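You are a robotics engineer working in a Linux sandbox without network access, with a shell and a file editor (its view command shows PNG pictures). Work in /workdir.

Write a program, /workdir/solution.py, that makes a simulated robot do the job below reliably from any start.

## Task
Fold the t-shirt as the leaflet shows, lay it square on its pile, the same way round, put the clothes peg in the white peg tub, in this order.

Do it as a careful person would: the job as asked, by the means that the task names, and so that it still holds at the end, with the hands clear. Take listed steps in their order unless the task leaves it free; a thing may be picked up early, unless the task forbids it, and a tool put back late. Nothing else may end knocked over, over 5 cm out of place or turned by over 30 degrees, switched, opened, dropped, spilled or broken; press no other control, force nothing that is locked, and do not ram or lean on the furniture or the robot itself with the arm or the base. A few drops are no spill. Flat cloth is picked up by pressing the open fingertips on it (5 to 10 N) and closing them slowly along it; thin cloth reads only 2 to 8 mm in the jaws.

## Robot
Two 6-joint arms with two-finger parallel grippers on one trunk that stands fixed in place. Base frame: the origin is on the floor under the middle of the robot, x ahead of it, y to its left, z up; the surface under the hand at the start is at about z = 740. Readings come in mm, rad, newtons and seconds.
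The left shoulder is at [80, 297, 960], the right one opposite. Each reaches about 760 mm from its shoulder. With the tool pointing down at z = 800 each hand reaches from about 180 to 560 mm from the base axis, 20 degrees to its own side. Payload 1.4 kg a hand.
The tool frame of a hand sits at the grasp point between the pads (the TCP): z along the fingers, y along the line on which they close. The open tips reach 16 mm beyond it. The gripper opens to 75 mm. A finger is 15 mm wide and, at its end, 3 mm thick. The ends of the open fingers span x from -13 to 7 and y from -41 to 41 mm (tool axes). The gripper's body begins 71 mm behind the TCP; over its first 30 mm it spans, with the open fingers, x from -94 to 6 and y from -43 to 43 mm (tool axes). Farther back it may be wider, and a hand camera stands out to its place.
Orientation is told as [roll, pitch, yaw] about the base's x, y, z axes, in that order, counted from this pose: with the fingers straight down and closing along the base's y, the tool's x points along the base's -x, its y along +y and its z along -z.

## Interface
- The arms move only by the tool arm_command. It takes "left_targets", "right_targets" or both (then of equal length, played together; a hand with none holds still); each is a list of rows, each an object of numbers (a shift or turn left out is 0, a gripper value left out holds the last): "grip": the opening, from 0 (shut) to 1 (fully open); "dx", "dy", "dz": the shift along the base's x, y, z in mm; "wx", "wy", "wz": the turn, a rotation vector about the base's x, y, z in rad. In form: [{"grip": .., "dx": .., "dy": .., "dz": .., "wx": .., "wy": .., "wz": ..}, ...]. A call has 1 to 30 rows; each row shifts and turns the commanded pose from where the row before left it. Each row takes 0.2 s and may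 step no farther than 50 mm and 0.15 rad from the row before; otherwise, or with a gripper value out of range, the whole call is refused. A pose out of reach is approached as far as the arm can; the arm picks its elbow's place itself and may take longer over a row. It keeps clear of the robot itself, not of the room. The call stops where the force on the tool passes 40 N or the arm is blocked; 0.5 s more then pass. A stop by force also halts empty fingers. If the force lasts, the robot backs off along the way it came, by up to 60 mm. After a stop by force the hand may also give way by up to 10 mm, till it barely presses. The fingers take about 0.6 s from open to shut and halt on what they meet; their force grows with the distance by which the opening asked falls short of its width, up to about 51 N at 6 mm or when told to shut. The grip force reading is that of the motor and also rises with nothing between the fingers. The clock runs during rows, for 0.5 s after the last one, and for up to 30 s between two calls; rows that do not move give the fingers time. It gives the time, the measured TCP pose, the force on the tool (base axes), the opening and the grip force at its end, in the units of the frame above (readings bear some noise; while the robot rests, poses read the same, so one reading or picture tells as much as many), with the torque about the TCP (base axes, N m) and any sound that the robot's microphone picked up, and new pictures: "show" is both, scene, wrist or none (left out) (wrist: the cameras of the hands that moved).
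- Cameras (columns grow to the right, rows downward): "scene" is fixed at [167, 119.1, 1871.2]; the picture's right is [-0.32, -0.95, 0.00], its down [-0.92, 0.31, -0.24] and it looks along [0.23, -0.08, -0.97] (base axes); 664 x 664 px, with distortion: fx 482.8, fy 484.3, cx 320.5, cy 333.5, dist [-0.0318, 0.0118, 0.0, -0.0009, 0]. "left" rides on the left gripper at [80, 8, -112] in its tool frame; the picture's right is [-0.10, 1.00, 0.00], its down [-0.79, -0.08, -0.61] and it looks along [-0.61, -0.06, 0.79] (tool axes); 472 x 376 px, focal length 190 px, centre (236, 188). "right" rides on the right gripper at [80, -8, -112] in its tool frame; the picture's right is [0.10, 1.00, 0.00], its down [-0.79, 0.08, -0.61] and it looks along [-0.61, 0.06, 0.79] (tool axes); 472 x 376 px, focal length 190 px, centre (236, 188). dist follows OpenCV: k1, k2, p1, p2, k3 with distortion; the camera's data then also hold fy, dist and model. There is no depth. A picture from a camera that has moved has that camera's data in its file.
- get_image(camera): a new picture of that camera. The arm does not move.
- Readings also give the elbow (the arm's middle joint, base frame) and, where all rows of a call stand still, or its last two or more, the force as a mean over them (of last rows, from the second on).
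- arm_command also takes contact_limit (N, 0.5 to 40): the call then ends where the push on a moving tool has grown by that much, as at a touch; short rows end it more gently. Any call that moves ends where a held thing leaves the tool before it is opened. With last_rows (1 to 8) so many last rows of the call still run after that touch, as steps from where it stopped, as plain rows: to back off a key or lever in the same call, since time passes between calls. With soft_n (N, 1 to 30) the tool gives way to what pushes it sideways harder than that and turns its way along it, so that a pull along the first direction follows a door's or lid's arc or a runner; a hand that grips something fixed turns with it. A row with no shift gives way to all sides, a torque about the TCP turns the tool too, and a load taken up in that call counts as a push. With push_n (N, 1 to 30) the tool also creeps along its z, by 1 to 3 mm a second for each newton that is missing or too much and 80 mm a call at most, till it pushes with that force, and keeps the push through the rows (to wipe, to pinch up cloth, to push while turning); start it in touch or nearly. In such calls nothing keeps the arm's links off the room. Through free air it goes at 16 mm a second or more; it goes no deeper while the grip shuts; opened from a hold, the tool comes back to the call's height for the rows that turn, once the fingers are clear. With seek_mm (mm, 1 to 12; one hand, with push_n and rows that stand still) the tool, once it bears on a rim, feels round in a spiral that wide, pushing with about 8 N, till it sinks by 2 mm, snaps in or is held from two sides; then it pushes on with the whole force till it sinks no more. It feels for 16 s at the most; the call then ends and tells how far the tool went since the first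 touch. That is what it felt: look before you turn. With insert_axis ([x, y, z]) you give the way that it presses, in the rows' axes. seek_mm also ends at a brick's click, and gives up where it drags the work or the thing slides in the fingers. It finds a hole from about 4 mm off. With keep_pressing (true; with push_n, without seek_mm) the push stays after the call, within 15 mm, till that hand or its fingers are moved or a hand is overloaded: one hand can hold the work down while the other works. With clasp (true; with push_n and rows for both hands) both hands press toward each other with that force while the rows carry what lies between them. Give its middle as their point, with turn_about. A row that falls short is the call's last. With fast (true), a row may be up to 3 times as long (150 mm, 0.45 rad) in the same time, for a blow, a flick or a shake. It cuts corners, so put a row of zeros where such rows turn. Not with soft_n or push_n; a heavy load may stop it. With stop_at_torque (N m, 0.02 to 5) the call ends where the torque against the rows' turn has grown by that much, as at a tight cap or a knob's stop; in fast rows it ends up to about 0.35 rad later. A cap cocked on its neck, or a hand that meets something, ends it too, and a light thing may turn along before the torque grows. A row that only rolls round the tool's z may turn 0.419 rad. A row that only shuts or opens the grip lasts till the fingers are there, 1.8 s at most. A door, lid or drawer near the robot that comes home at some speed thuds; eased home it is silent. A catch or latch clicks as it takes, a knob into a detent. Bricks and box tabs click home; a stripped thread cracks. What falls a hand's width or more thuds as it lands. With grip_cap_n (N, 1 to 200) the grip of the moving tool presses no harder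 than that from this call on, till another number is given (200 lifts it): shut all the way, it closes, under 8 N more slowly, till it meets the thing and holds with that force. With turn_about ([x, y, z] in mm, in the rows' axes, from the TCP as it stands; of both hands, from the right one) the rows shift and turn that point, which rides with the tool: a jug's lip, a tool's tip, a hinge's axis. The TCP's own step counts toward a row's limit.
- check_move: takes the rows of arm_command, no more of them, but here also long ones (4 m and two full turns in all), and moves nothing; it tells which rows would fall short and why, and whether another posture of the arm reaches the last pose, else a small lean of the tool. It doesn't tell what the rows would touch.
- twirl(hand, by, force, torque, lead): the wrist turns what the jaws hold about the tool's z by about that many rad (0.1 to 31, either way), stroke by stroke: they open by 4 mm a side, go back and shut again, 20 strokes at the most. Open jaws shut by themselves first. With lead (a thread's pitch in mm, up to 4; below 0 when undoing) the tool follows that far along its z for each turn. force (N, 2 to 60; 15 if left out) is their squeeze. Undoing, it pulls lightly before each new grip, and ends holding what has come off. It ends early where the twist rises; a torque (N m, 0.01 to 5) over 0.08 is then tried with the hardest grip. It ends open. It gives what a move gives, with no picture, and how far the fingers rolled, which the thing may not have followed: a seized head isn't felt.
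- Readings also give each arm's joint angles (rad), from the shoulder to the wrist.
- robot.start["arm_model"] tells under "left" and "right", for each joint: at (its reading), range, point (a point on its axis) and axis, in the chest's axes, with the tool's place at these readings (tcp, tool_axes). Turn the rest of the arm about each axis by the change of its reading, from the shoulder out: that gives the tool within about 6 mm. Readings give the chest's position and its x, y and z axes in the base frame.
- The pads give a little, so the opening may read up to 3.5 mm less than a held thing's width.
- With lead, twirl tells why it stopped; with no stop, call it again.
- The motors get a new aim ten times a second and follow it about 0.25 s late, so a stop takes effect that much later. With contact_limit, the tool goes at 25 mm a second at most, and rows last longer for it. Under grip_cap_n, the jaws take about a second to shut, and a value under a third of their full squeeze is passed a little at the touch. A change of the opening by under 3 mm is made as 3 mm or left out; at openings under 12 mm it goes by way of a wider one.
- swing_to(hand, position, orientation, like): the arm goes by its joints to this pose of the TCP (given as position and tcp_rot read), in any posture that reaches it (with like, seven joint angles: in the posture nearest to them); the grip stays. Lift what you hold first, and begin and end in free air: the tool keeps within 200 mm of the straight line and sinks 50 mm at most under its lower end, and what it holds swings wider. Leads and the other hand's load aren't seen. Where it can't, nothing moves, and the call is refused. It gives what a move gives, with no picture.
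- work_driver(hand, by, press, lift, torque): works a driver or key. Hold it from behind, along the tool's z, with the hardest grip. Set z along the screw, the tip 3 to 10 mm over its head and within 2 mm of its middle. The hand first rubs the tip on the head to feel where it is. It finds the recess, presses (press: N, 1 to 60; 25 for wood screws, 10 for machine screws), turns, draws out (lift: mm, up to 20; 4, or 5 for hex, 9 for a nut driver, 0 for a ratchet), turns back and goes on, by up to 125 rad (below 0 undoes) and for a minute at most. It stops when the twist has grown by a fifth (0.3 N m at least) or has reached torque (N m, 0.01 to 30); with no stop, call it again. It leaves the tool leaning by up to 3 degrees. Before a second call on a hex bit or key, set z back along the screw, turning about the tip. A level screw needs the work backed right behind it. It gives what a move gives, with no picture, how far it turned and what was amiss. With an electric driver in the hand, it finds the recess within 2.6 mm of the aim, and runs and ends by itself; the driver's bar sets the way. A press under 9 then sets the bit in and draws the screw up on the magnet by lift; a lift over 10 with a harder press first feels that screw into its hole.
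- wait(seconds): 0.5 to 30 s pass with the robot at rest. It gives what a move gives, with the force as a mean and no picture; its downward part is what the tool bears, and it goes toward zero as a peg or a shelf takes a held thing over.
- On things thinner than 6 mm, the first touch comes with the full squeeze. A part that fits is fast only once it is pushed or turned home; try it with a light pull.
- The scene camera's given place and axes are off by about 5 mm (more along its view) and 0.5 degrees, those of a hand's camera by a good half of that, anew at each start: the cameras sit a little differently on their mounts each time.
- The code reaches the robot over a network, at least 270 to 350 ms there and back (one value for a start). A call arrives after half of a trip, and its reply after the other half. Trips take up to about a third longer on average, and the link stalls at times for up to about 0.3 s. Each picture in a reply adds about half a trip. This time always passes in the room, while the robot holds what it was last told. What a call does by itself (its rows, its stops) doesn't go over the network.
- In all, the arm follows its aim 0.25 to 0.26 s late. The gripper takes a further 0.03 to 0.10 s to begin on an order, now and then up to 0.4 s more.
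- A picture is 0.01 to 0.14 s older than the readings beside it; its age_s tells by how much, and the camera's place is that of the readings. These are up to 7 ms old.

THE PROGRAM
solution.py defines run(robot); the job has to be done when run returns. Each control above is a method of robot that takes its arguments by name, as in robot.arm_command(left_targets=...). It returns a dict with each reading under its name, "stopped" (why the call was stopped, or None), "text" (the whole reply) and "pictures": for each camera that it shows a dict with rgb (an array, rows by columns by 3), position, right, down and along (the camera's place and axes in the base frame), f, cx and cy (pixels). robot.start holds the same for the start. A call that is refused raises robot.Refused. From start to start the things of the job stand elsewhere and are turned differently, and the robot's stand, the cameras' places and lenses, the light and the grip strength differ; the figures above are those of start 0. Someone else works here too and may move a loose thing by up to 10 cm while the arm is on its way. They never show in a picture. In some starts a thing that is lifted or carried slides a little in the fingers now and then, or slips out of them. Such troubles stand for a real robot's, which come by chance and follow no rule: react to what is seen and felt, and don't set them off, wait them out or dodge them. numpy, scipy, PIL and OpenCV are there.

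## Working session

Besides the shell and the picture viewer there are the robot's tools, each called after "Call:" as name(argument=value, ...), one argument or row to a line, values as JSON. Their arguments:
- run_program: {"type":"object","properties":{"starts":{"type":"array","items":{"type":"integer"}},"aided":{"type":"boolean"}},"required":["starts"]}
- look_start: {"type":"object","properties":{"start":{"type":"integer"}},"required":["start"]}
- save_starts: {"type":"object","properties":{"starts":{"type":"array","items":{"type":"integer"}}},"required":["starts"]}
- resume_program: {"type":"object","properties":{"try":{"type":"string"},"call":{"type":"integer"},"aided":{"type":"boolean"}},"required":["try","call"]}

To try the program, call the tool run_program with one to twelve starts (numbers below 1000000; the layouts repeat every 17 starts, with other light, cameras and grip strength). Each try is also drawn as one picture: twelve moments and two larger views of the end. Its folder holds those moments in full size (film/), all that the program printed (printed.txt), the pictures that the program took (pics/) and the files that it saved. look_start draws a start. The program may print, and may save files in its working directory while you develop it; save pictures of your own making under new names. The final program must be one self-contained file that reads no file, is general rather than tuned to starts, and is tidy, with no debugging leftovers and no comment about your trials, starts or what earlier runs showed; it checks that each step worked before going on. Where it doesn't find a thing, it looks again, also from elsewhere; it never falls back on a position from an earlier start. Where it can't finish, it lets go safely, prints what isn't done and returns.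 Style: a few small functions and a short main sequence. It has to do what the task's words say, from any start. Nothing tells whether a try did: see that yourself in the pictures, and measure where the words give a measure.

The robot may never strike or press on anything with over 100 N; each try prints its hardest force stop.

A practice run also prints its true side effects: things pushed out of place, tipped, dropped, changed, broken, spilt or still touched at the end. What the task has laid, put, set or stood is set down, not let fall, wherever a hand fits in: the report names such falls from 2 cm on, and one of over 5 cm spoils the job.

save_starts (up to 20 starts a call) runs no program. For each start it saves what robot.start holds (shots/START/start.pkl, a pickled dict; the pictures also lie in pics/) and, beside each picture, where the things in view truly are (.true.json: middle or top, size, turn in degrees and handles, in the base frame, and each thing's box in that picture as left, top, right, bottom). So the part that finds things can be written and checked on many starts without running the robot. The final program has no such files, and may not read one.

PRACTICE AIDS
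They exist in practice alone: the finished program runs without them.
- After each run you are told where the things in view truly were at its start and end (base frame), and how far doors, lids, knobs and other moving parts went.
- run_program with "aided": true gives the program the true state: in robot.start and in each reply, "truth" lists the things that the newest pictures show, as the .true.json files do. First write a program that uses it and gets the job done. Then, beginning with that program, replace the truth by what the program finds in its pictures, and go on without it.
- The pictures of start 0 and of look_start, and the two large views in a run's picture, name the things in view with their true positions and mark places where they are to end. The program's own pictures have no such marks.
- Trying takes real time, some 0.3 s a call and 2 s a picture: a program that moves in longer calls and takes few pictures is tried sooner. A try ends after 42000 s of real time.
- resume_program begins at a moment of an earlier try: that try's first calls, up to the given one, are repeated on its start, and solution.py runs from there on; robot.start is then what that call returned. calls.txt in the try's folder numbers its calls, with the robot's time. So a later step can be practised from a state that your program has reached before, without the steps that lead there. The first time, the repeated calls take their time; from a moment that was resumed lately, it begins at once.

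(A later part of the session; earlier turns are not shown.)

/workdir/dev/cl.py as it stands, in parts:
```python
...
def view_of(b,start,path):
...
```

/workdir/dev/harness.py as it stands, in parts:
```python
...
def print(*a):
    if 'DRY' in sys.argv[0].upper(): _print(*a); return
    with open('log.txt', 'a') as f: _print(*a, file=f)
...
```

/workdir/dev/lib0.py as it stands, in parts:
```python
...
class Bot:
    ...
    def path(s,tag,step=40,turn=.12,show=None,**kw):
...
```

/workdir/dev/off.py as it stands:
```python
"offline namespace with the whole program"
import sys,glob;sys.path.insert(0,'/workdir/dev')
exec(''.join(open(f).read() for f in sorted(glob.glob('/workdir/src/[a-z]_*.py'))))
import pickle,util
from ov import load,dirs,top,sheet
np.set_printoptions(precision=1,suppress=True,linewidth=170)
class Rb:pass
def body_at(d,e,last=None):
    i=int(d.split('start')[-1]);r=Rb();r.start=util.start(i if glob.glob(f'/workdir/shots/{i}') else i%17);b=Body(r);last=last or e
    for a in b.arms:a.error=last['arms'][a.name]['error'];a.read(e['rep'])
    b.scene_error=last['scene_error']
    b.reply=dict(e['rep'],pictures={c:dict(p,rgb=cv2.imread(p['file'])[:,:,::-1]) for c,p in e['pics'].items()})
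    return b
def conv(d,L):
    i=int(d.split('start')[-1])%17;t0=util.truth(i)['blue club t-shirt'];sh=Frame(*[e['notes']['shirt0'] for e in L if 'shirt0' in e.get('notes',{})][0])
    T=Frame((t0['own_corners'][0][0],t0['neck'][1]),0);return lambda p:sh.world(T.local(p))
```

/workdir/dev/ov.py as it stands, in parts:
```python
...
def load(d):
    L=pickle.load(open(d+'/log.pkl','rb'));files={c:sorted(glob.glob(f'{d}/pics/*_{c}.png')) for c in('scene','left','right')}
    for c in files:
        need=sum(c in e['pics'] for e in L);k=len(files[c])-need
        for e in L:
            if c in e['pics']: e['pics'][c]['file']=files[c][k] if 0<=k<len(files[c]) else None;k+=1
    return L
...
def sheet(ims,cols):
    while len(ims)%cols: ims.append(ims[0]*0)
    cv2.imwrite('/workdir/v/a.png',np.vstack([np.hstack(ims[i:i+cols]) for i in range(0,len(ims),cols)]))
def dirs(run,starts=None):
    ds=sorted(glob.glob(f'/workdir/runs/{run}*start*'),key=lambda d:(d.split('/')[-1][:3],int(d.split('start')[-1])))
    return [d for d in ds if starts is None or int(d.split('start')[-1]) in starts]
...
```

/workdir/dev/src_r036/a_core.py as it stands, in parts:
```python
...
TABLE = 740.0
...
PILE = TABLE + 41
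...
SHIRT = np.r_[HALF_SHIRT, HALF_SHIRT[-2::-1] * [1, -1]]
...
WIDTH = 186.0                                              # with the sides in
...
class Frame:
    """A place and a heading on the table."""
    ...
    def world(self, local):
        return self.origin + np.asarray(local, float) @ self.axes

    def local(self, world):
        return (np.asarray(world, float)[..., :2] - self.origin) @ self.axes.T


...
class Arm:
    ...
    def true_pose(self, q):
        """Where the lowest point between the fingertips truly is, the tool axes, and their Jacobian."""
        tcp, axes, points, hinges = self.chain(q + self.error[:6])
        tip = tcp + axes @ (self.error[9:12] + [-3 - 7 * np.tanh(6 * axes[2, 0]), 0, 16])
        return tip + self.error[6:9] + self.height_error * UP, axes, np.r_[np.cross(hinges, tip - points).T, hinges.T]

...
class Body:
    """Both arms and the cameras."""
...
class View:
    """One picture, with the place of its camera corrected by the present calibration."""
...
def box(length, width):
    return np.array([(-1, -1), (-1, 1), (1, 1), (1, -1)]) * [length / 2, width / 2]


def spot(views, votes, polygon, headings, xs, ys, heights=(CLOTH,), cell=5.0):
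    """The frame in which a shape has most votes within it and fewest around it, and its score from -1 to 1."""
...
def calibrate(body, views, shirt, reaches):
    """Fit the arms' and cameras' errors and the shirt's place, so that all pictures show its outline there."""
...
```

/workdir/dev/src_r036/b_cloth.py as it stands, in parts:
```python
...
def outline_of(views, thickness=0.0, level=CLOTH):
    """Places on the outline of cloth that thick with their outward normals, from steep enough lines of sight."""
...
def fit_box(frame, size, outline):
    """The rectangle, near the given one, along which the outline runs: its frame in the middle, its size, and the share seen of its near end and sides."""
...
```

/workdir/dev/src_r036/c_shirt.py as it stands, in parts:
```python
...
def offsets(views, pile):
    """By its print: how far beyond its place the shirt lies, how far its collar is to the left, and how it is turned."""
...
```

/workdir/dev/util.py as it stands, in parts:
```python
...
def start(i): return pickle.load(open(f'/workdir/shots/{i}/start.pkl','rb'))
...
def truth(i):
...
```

View /workdir/v/c.png

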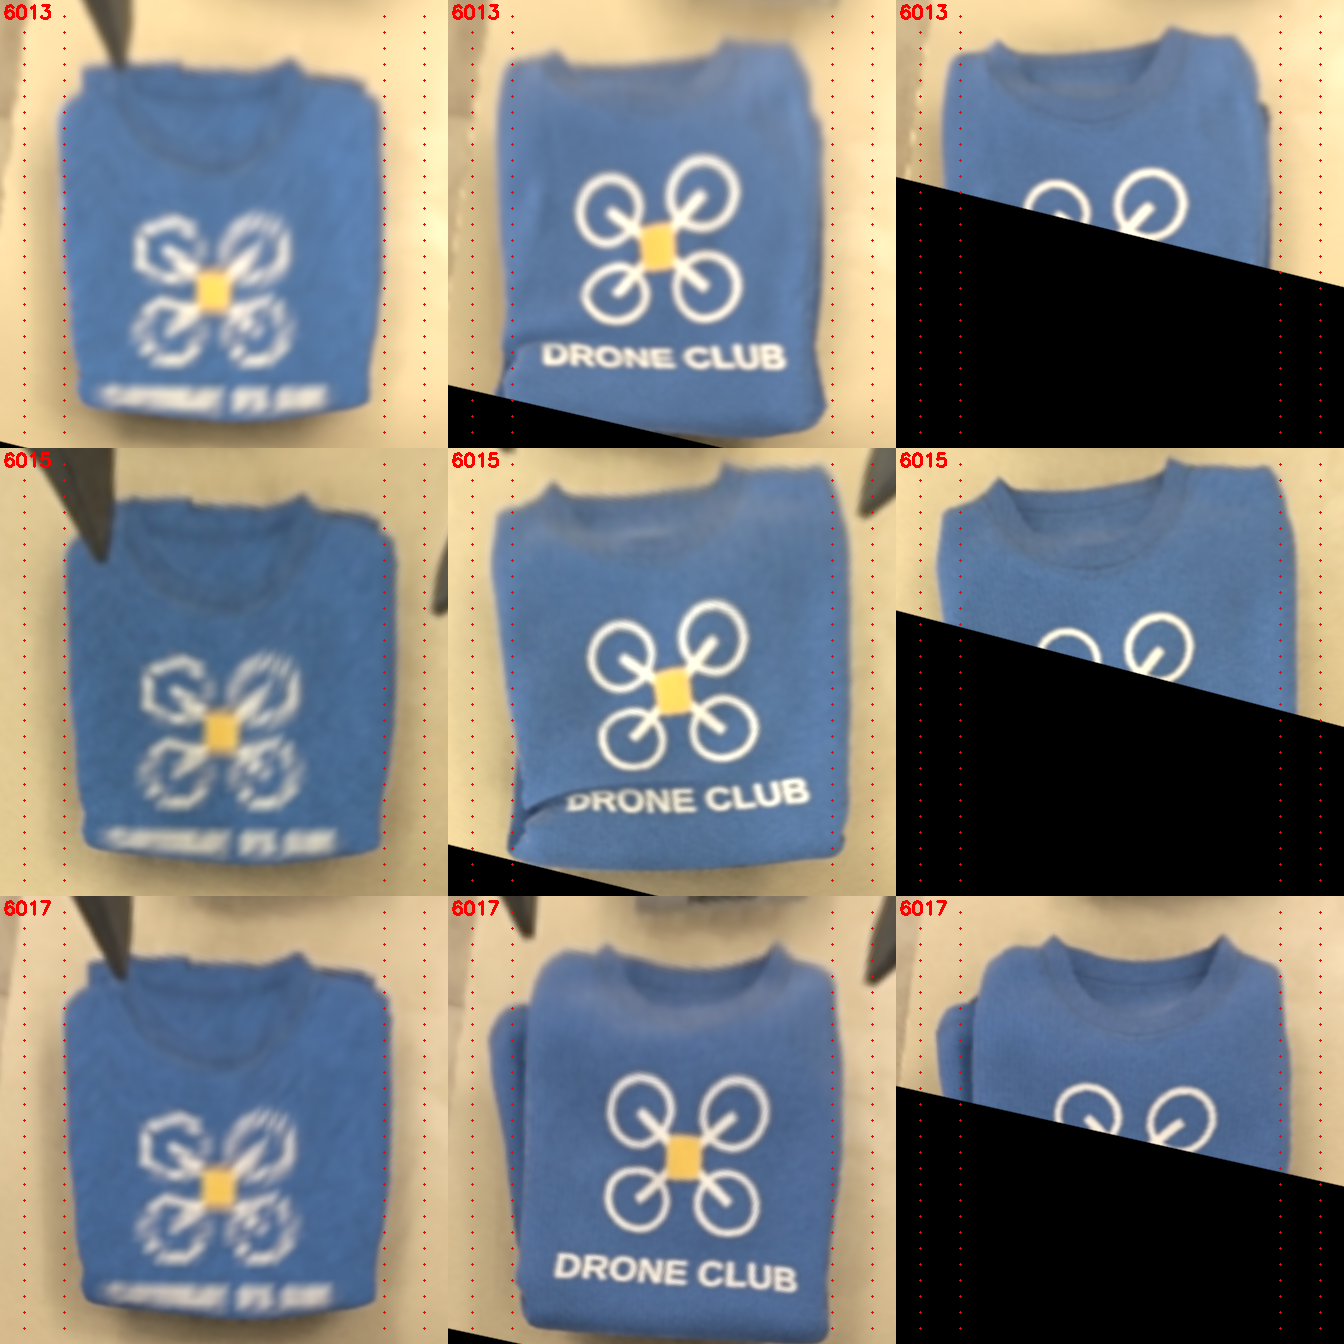

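View /workdir/v/a.png

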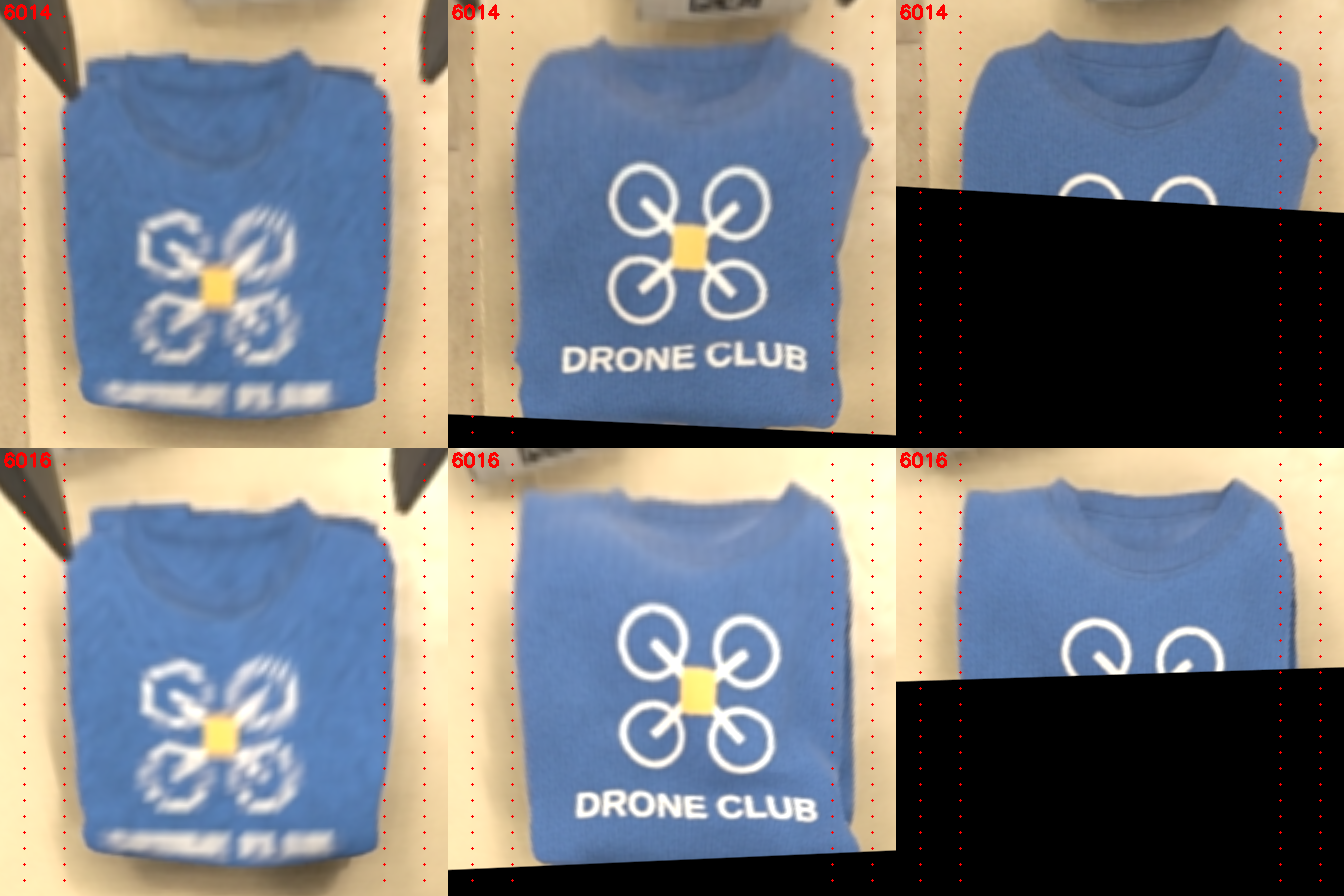

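```bash
cd /workdir; cat > dev/cs.py <<'E'
"stages of clean runs: strip, pack after hem, pack after turning, first lay, final"
import sys;sys.path.insert(0,'/workdir/dev')
import cl
from cl import *
from multiprocessing import Pool
def stages(d):
    s=int(d.split('start')[-1]);r=Rb();r.start=util.start(s);b=Body(r)
    fs=sorted(glob.glob(d+'/pics/*.png'));G={}
    for f in fs:G.setdefault(os.path.basename(f)[:3],[]).append(f)
    G=list(G.values());V=lambda g:[view_of(b,r.start,f) for f in g]
    views=V(G[0]);shirt,_=spot(views,View.cloth_votes,SHIRT,(0,-8,8),(110,350),(-330,330))
    shirt,_=calibrate(b,views,shirt,[40,30,25,20,15,10,7,5,3])
    for g in G[1:6]:
        views+=V(g);shirt,_=calibrate(b,views,shirt,[15,10,6,4,3,2,2])
    pairs=[k for k,g in enumerate(G) if len(g)==2];last=pairs[-1];first=last
    while first-1 in pairs:first-=1
    lone=[k for k,g in enumerate(G) if len(g)==1 and g[0].endswith('right.png')][0]
    mid=[k for k in pairs if lone<k<first]
    t0=util.truth(s%17)['blue club t-shirt'];T=Frame((t0['own_corners'][0][0],t0['neck'][1]),0);t=util.truth(s%17)['pile']
    pile=Frame(shirt.world(T.local(t['centre'])),t['yaw']+90+shirt.heading)
    out=dict(s=s,pile=pile,mid=[V(G[k]) for k in mid],nums=[os.path.basename(G[k][0])[:3] for k in mid],lays=[V(G[k]) for k in range(first,last+1)],after=V(G[last+1])+V(G[last+2]))
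    b.robot=None
    pickle.dump(out,open(f'/workdir/v/st{s}.pkl','wb'));return s,out['nums']
if __name__=='__main__':
    with Pool(4) as p:
        for r in p.map(stages,dirs('036')+dirs('038')):print(r)
E
nproc; time python dev/cs.py 2>&1 | grep -v "WARN\|Warn\|nanm"
```

```text
2
(6001, ['057', '058', '060', '067', '068', '069', '079', '083', '085', '097', '098'])
(6002, ['058', '060', '061', '070', '072', '073', '083', '087', '088', '099', '100'])
(6003, ['057', '059', '060', '067', '069', '070', '080', '084', '085', '094', '096'])
(6004, ['057', '059', '060', '067', '068', '069', '080', '084', '085', '096', '098'])
(6005, ['057', '059', '060', '067', '069', '070', '080', '084', '085', '096', '097'])
(6006, ['059', '060', '062', '068', '070', '071', '081', '085', '086', '097', '098'])
(6007, ['060', '061', '063', '070', '071', '072', '082', '086', '088', '098', '099'])
(6008, ['060', '062', '063', '070', '072', '073', '083', '087', '088', '098', '100'])
(6009, ['057', '059', '060', '067', '069', '070', '089', '093', '095', '105', '106'])
(6010, ['057', '059', '060', '067', '069', '070', '091', '095', '096', '105', '106'])
(6011, ['060', '061', '063', '069', '071', '072', '082', '086', '087', '098', '099'])
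(6012, ['057', '058', '060', '066', '068', '069', '079', '083', '084', '093', '095'])
(6013, ['060', '062', '063', '071', '073', '074', '093', '097', '099', '107', '109'])
(6014, ['058', '060', '061', '068', '070', '071', '081', '085', '086', '097', '098'])
(6015, ['060', '061', '063', '072', '073', '074', '085', '089', '090', '103', '104'])
(6016, ['057', '059', '060', '067', '069', '070', '080', '084', '085', '096', '097'])
(6017, ['058', '060', '061', '069', '071', '072', '090', '094', '095', '104', '106'])
real	1m12.722s
user	2m17.499s
sys	0m4.046s
```

```bash
cd /workdir; cat > dev/cv.py <<'E'
import sys;sys.path.insert(0,'/workdir/dev')
from cl import *
import cl
def get(s): return pickle.load(open(f'/workdir/v/st{s}.pkl','rb'))
def pack_of(views,x,y,h,spread):
    guess,score=spot(views,View.cloth_votes,box(240,WIDTH),h+np.arange(-spread,spread+1,5),(x-130,x+130),(y-130,y+130),[TABLE+8])
    return fit_box(guess,(240,WIDTH),outline_of(views,18))
def both(views,fr,us,vs,s,z):
    a,b=(top(v,fr,us,vs,s,z) for v in views[:2])
    if views[0].arm.name=='right':a,b=b,a
    w=a.shape[1]//2;return np.hstack([a[:,:w],b[:,w:]])
if __name__=='__main__':
  ims=[]
  for s in eval(sys.argv[1]):
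    D=get(s);m=D['mid']
    p1,z1,_=pack_of(m[7]+m[8],450,0,0,15);p2,z2,_=pack_of(m[9]+m[10],365,0,-19,45)
    print(s,'pack',p1.origin,round(p1.heading),z1,'turned',p2.origin,round(p2.heading),z2)
    R=(-150,150),(-140,140),1.05
    row=[both(m[7],p1,*R,TABLE+10),both(m[8],p1,*R,TABLE+10),both(m[9],p2,*R,TABLE+10),both(m[10],p2,*R,TABLE+10),
         top([v for v in D['lays'][-1] if v.arm.name=='left'][0],D['pile'],*R,PILE+15),top(D['after'][0],D['pile'],*R,PILE+15)]
    cv2.putText(row[0],str(s),(3,18),0,.6,(0,0,255),2);ims+=row
  sheet(ims,6)
E
python dev/cv.py "(6017,6014,6006,6001,6015)" 2>&1 | grep -v "WARN\|Warn\|nanm"
```

```text
6017 pack [397.1 -66.8] 6 [226.1 187.5] turned [356.6   4.3] -10 [234.8 187. ]
6014 pack [405.6   7.2] 3 [229.5 186.6] turned [372.4  35.8] -31 [233.2 183.9]
6006 pack [411.5   4.7] -1 [210.8 183.8] turned [375.5  30.1] -19 [230.3 190.5]
6001 pack [406.2  20.7] -1 [228.1 180.3] turned [366.9  28.6] -16 [230.3 179.2]
6015 pack [400.1  19.8] 0 [229.5 185.9] turned [354.6  29.7] -19 [234.1 184.2]
```

View /workdir/v/a.png

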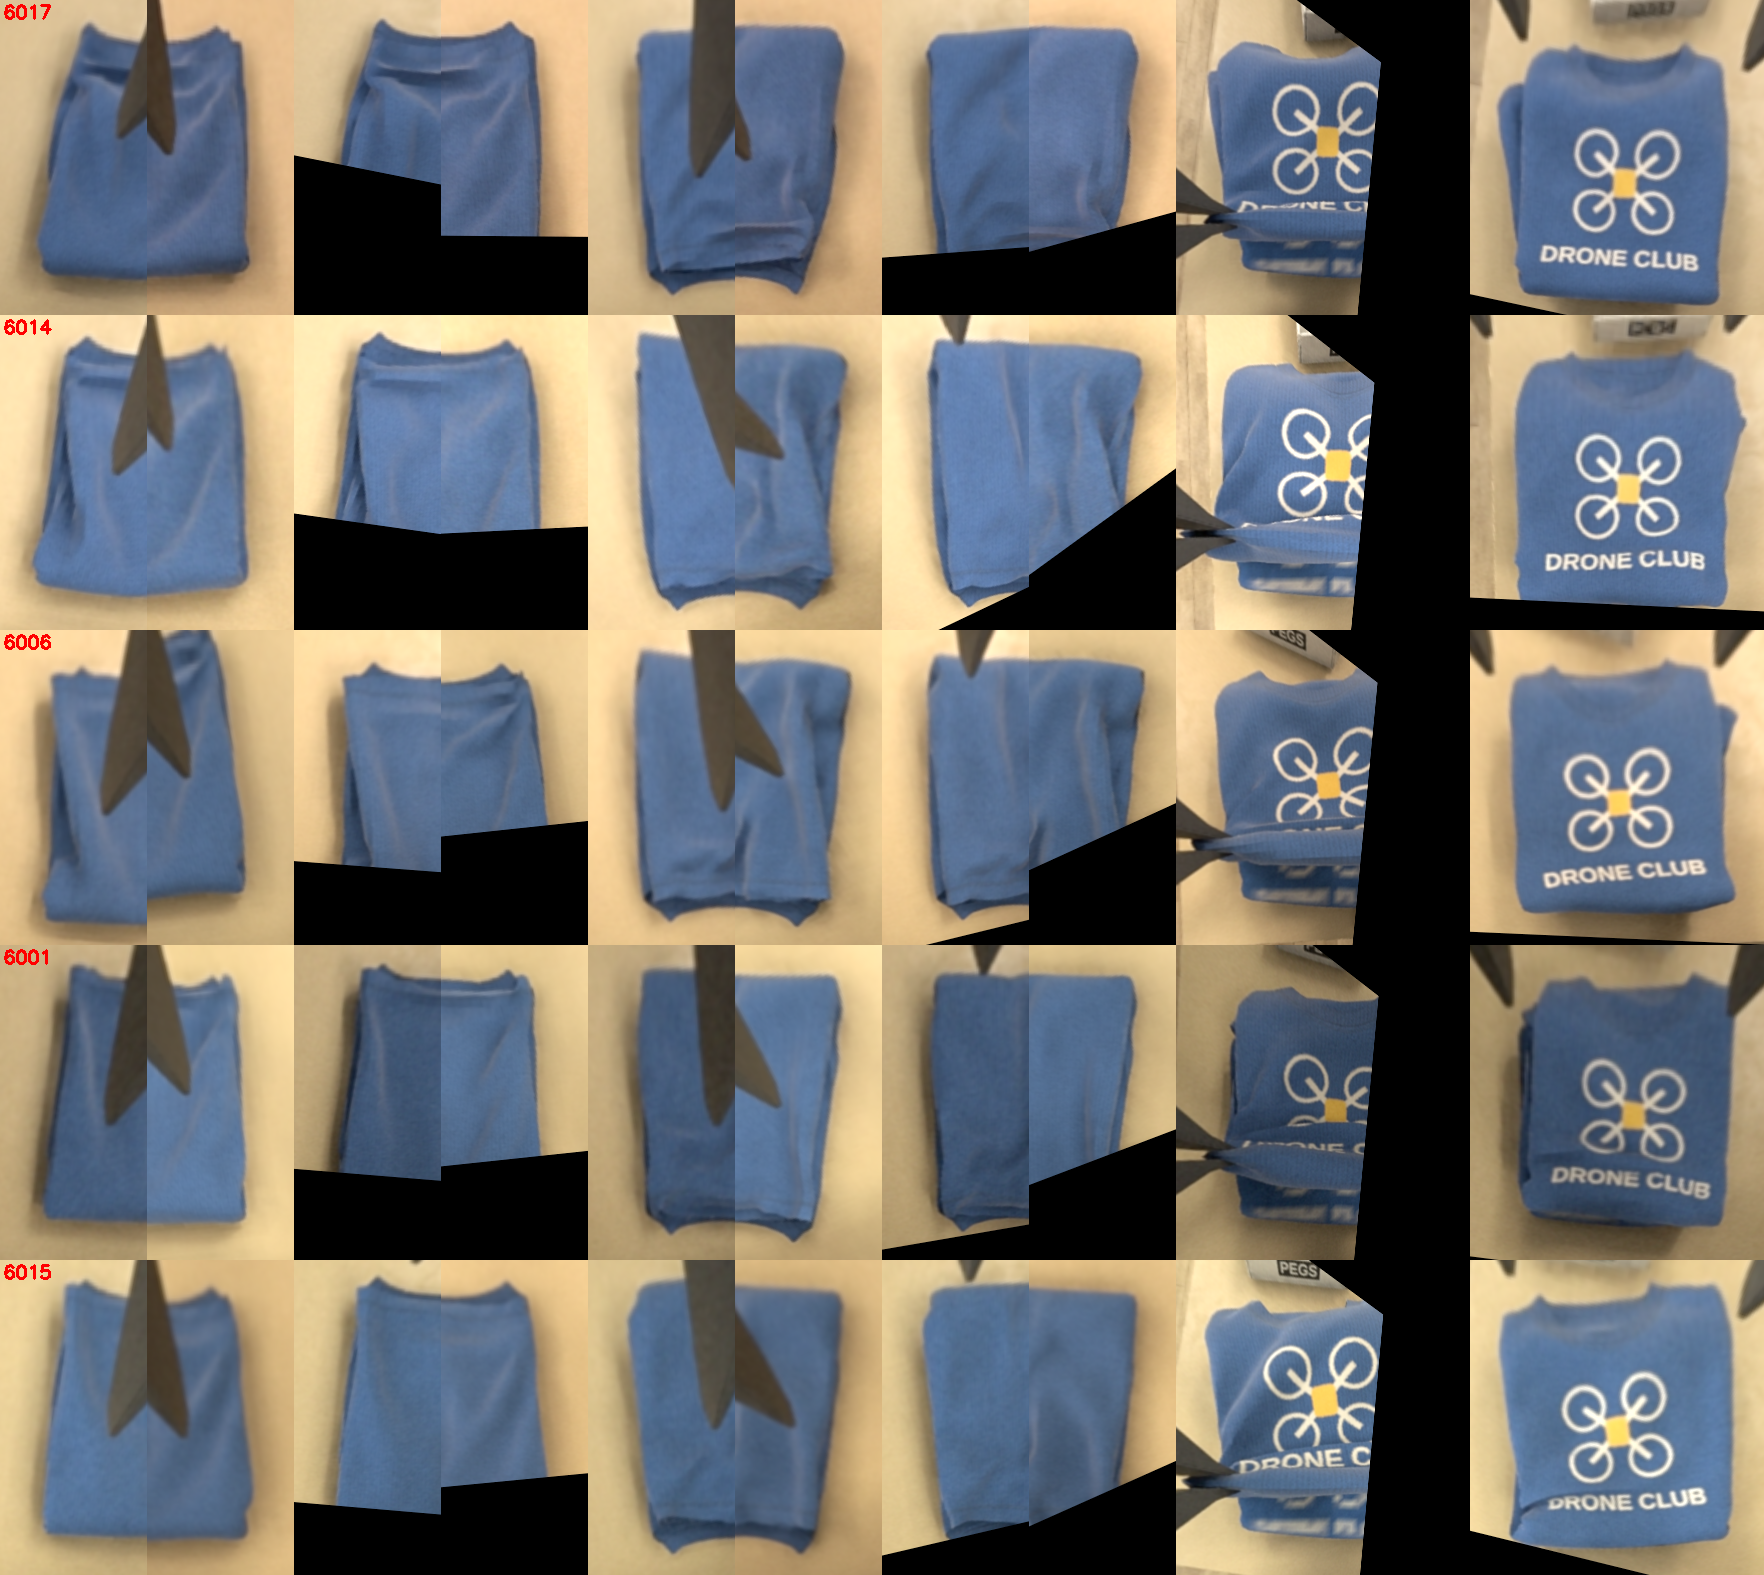

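```bash
cd /workdir; for r in 031 032 033; do echo == $r; grep -n "flip_in(body, arm, shirt, fold [-+,]\|flip_in(body, arm, shirt, fold,\|hem, v = \|back, v = " dev/src_r$r/c_shirt.py | cut -c1-200; done
cat > dev/cw.py <<'E'
from cv import *
ims=[]
for s in range(6001,6018):
    D=get(s);m=D['mid'];vs=m[3]+m[4]+m[5]
    guess,_=spot(vs,View.cloth_votes,box(480,WIDTH),np.arange(-10,11,5),(440,600),(-150,100),[TABLE+6])
    st,size,_=fit_box(guess,(480,WIDTH),outline_of(vs,16))
    p,n=outline_of(vs,16);p=st.local(p);n=n@st.axes.T;us=-size[0]/2+np.array([12,30,60,100,150,200,250,300,350,400,440])
    P=np.array([[np.median(g*p[k,1]) if (k:=(g*n[:,1]>.6)&(abs(p[:,0]-u)<10)&(abs(g*p[:,1]-90)<45)).sum()>2 else np.nan for u in us] for g in(1,-1)])
    print(s,'retry' if int(D['nums'][6])-int(D['nums'][5])>15 else '     ',size.round(),'L',P[0].round(),'R',P[1].round())
    im=both(m[5],st,(-size[0]/2-30,-size[0]/2+230),(-125,125),1.2,TABLE+10)[:310,:298]
    for g in(1,-1):cv2.circle(im,(int((125-g*(size[1]/2-28))*1.2),int((230-28)*1.2)),3,(0,0,255),-1)
    cv2.putText(im,str(s),(3,18),0,.6,(0,0,255),2);ims.append(im)
sheet(ims,6)
E
cd dev; python cw.py 2>&1 | grep -v "WARN\|Warn\|nanm"
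```

```text
== 031
5:def flip_in(body, arm, shirt, fold, slant, lying, point, out, bite, peak, least, lift=0):
40:    if not (any(flip_in(body, arm, shirt, fold - 3, 1.5, *edge, bite, 0.7, -25) for bite in (36, 40, 44))
41:            and any(flip_in(body, arm, shirt, fold - 6 - 3 * arm.side, -3, find_sleeve(body, arm, shirt), *cuff, bite, 0.8, 0, 6 * (arm.side < 0))
112:    hem, v = Frame(strip.world((-size[0] / 2, 0)), strip.heading), size[1] / 2 - 26
115:    back, v = 200 - hem.origin[0], v + 7
== 032
5:def flip_in(body, arm, shirt, fold, slant, lying, point, out, bite, peak, least, lift=0):
40:    if not (any(flip_in(body, arm, shirt, fold - 5, 2, *edge, bite, 0.7, -25) for bite in (36, 40, 44))
41:            and any(flip_in(body, arm, shirt, fold - 6, -3, find_sleeve(body, arm, shirt), *cuff, bite, 0.8, 0, 6 * (arm.side < 0))
112:    hem, v = Frame(strip.world((-size[0] / 2, 0)), strip.heading), size[1] / 2 - 26
115:    back, v = 200 - hem.origin[0], v + 7
== 033
5:def flip_in(body, arm, shirt, fold, slant, lying, point, out, bite, peak, least, lift=0):
40:    if not (any(flip_in(body, arm, shirt, fold - 7, 3, *edge, bite, 0.7, -25) for bite in (36, 40, 44))
41:            and any(flip_in(body, arm, shirt, fold - 6, -4, find_sleeve(body, arm, shirt), *cuff, bite, 0.8, 0, 6 * (arm.side < 0))
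112:    hem, v = Frame(strip.world((-size[0] / 2, 0)), strip.heading), size[1] / 2 - 28
115:    back, v = 200 - hem.origin[0], v + 7
6001       [475. 179.] L [85. 84. 86. 85. 89. 92. 91. 88. 91. 88. 84.] R [80. 82. 83. 90. 93. 93. 94. 89. 87. 83. 80.]
6002       [474. 186.] L [84. 86. 89. 94. 95. 93. 90. 89. 96. 95. 96.] R [82. 84. 88. 91. 95. 99. 97. 90. 83. 73. 64.]
6003       [476. 179.] L [81. 83. 85. 88. 91. 93. 95. 86. 91. 88. 84.] R [85. 84. 88. 91. 91. 94. 92. 90. 86. 83. 78.]
6004       [470. 189.] L [ 76.  80.  84.  91.  98. 100.  90.  89.  97.  98.  99.] R [ 81.  84.  87.  95.  99. 102. 102.  92.  80.  67.  57.]
6005       [478. 183.] L [84. 85. 89. 92. 95. 95. 90. 85. 95. 91. 89.] R [82. 85. 90. 93. 96. 99. 96. 90. 84. 79. 73.]
6006       [472. 190.] L [90. 90. 91. 95. 96. 98. 95. 91. 96. 93. nan] R [ 86.  87.  90.  95. 100. 100. 100.  96.  91.  86.  79.]
6007       [479. 188.] L [84. 85. 87. 92. 95. 98. 89. 83. 94. 95. 96.] R [ 81.  84.  89.  93.  98. 102. 102.  94.  87.  73.  56.]
6008       [469. 178.] L [80. 80. 86. 88. 91. 92. 92. 87. 93. 86. 84.] R [82. 84. 86. 90. 94. 97. 92. 89. 84. 79. 75.]
6009 retry [468. 182.] L [84. 84. 87. 89. 92. 93. 94. 89. 92. 87. 82.] R [84. 84. 87. 94. 93. 97. 93. 90. 88. 84. 76.]
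6010 retry [470. 184.] L [88. 87. 88. 92. 93. 94. 91. 84. 95. 92. 86.] R [ 79.  80.  84.  91.  96. 100.  98.  94.  88.  80.  73.]
6011       [470. 184.] L [83. 87. 89. 92. 94. 94. 87. 83. 92. 92. 91.] R [ 74.  77.  83.  91.  99. 101.  99.  93.  87.  79.  74.]
6012       [475. 184.] L [82. 84. 88. 90. 93. 94. 89. 84. 94. 94. 92.] R [80. 82. 85. 92. 96. 98. 94. 86. 78. 72. 63.]
6013 retry [474. 177.] L [82. 84. 87. 90. 94. 94. 86. 85. 92. 87. 85.] R [79. 81. 85. 89. 92. 96. 93. 89. 84. 78. 75.]
6014       [476. 181.] L [79. 80. 84. 88. 93. 97. 97. 88. 91. 90. 89.] R [79. 81. 85. 89. 95. 98. 98. 93. 88. 81. 75.]
6015       [461. 185.] L [86. 87. 89. 91. 94. 97. 90. 86. 96. 95. 91.] R [ 77.  80.  84.  92.  97. 103. 102.  95.  86.  78.  70.]
6016       [474. 182.] L [80. 82. 86. 89. 95. 96. 93. 86. 93. 92. 89.] R [ 77.  80.  84.  87.  93.  98. 100.  96.  92.  82.  69.]
6017 retry [477. 174.] L [76. 79. 81. 86. 90. 90. 88. 83. 95. 90. 78.] R [78. 81. 85. 85. 89. 91. 90. 85. 88. 83. 77.]
```

View /workdir/v/a.png

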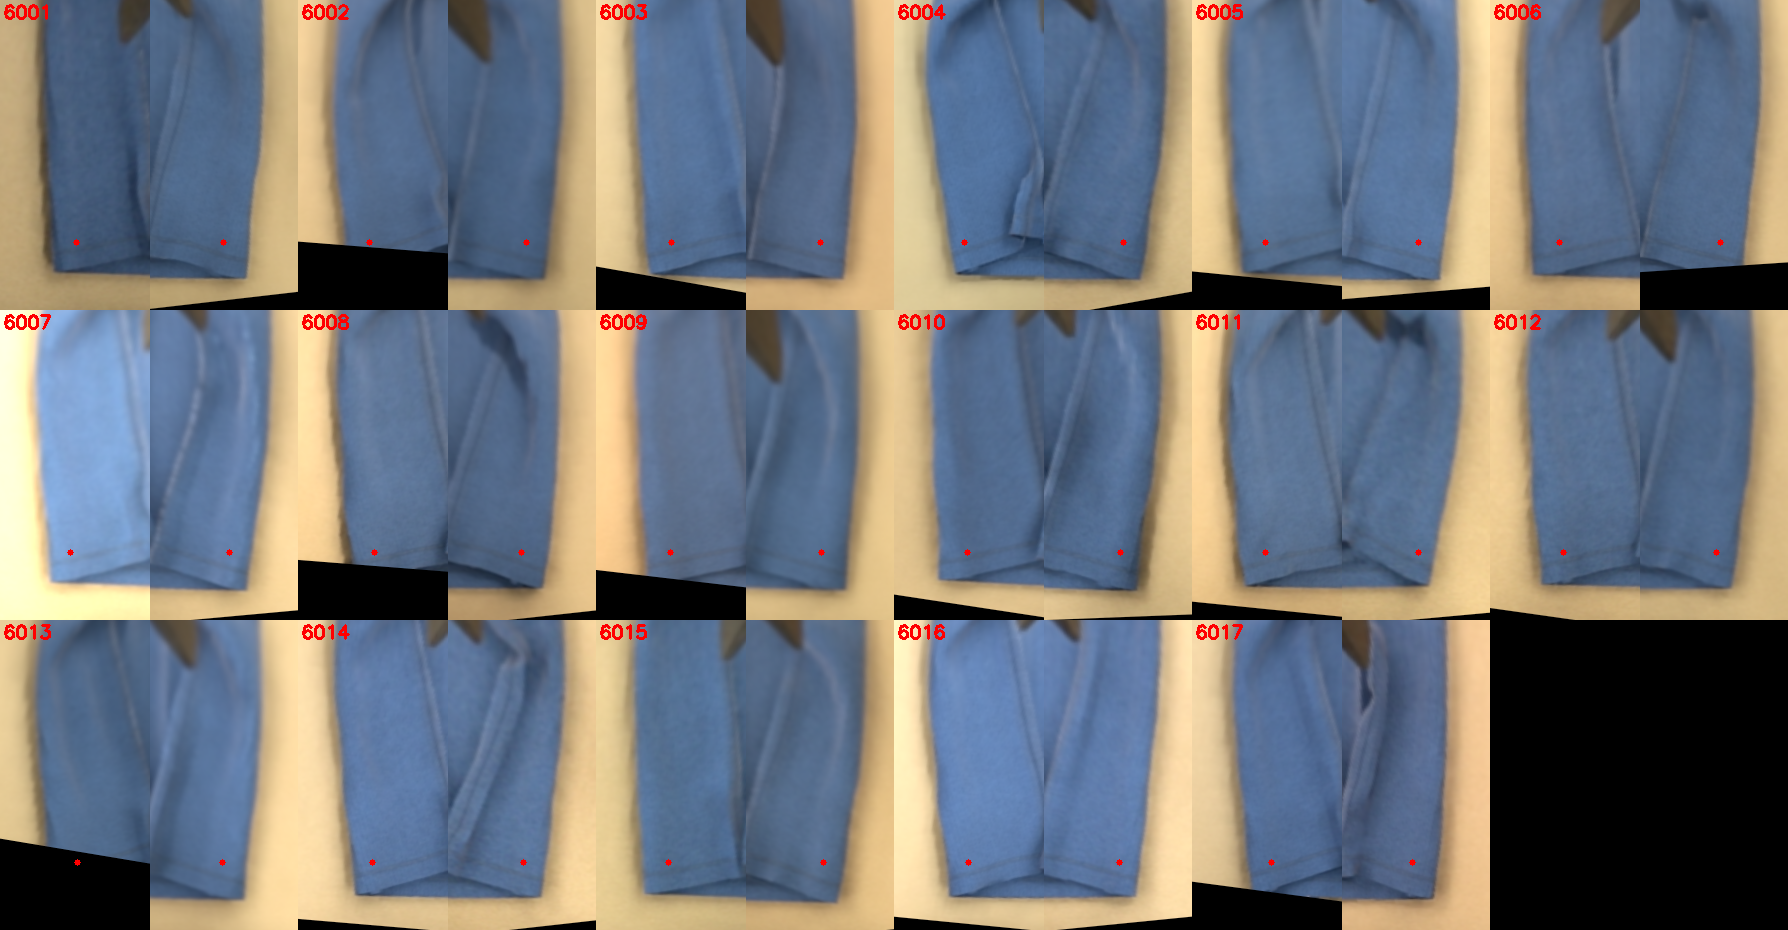

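```bash
cd /workdir/dev; cat > cx.py <<'E'
from cv import *
T={6001:(120,-13,37,-30),6002:(115,0,37,-45),6003:(122,6,31,-34),6004:(113,-6,22,-47),6005:(119,0,24,-47),6006:(120,13,36,-52),6007:(124,7,84,-38),6008:(124,-8,12,-28),6009:(122,-4,30,-62),6010:(115,2,64,-67),6011:(117,-6,39,-49),6012:(124,4,30,-47),6013:(120,19,43,-33),6014:(120,-8,48,-71),6015:(119,25,28,-36),6016:(117,-15,64,-53),6017:(109,-12,58,-32)}
ims=[]
for s in range(6001,6018):
    D=get(s);pile=D['pile'];O=[offsets([v for v in l if v.arm.name=='left'],pile) for l in D['lays']];f=offsets(D['after'][:1],pile)
    tips={v.arm.name:np.r_[pile.local((t:=v.arm.true_pose(v.q)[0])),t[2]] for v in D['lays'][-1]}
    print(s,[o and np.round(o).astype(int).tolist() for o in O],'->',np.round(f).astype(int),'neck',T[s][:2],'hem mid',(T[s][2]+T[s][3])/2,'gap',T[s][2]-T[s][3],'L',tips['left'].round(),'R',tips['right'].round())
    l={v.arm.name:v for v in D['lays'][-1]}
    im=both([l['left'],l['right']],pile,(-100,170),(-145,145),1.03,PILE+15);cv2.putText(im,str(s),(3,18),0,.6,(0,0,255),2);ims.append(im)
sheet(ims,6)
E
python cx.py 2>&1 | grep -v "WARN\|Warn\|nanm"
```

```text
6001 [None] -> [  6 -17  -2] neck (120, -13) hem mid 3.5 gap 67 L [-54.  78. 835.] R [-50. -70. 843.]
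6002 [[21, 9, 6]] -> [-2 -4 -2] neck (115, 0) hem mid -4.0 gap 82 L [-58.  85. 834.] R [-55. -78. 826.]
6003 [[37, -10, 0]] -> [11 -6  2] neck (122, 6) hem mid -1.5 gap 65 L [-51.  79. 831.] R [-46. -77. 839.]
6004 [[30, -9, 0]] -> [ 4 -9 -2] neck (113, -6) hem mid -12.5 gap 69 L [-52.  81. 840.] R [-56. -85. 810.]
6005 [[26, -3, 0]] -> [ 3 -6  0] neck (119, 0) hem mid -11.5 gap 71 L [-52.  80. 836.] R [-50. -78. 838.]
6006 [[22, 4, 6]] -> [6 5 4] neck (120, 13) hem mid -8.0 gap 88 L [-54.  79. 837.] R [-48. -79. 841.]
6007 [[31, -20, -4], [38, -9, -2]] -> [14 -4  0] neck (124, 7) hem mid 23.0 gap 122 L [-58.  83. 838.] R [-51. -83. 833.]
6008 [[22, -1, 2]] -> [ 7 -7 -2] neck (124, -8) hem mid -8.0 gap 40 L [-60.  78. 833.] R [-55. -69. 848.]
6009 [[31, -6, -2]] -> [ 2 -7 -2] neck (122, -4) hem mid -16.0 gap 92 L [-59.  78. 834.] R [-55. -79. 835.]
6010 [[33, 11, 4]] -> [3 1 0] neck (115, 2) hem mid -1.5 gap 131 L [-59.  83. 836.] R [-52. -80. 844.]
6011 [[27, -10, 0]] -> [  0 -14  -2] neck (117, -6) hem mid -5.0 gap 88 L [-56.  75. 832.] R [-52. -77. 840.]
6012 [[26, 3, 4]] -> [12  2  0] neck (124, 4) hem mid -8.5 gap 77 L [-53.  80. 833.] R [-54. -77. 837.]
6013 [[33, 29, 12], [37, 22, 8]] -> [ 2 17  6] neck (120, 19) hem mid 5.0 gap 76 L [-61.  91. 828.] R [-60. -78. 837.]
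6014 [[27, -14, -2], [24, -17, -4]] -> [  3 -13  -2] neck (120, -8) hem mid -11.5 gap 119 L [-64.  81. 833.] R [-57. -77. 829.]
6015 [[34, 11, 8]] -> [ 6 13  8] neck (119, 25) hem mid -4.0 gap 64 L [-62.  77. 838.] R [-50. -77. 832.]
6016 [[18, -31, -12], [30, -12, 0]] -> [  4 -22  -4] neck (117, -15) hem mid 5.5 gap 117 L [-65.  78. 836.] R [-50. -79. 830.]
6017 [[32, -3, 0]] -> [ -6 -11  -2] neck (109, -12) hem mid 13.0 gap 90 L [-63.  78. 833.] R [-56. -78. 819.]
```

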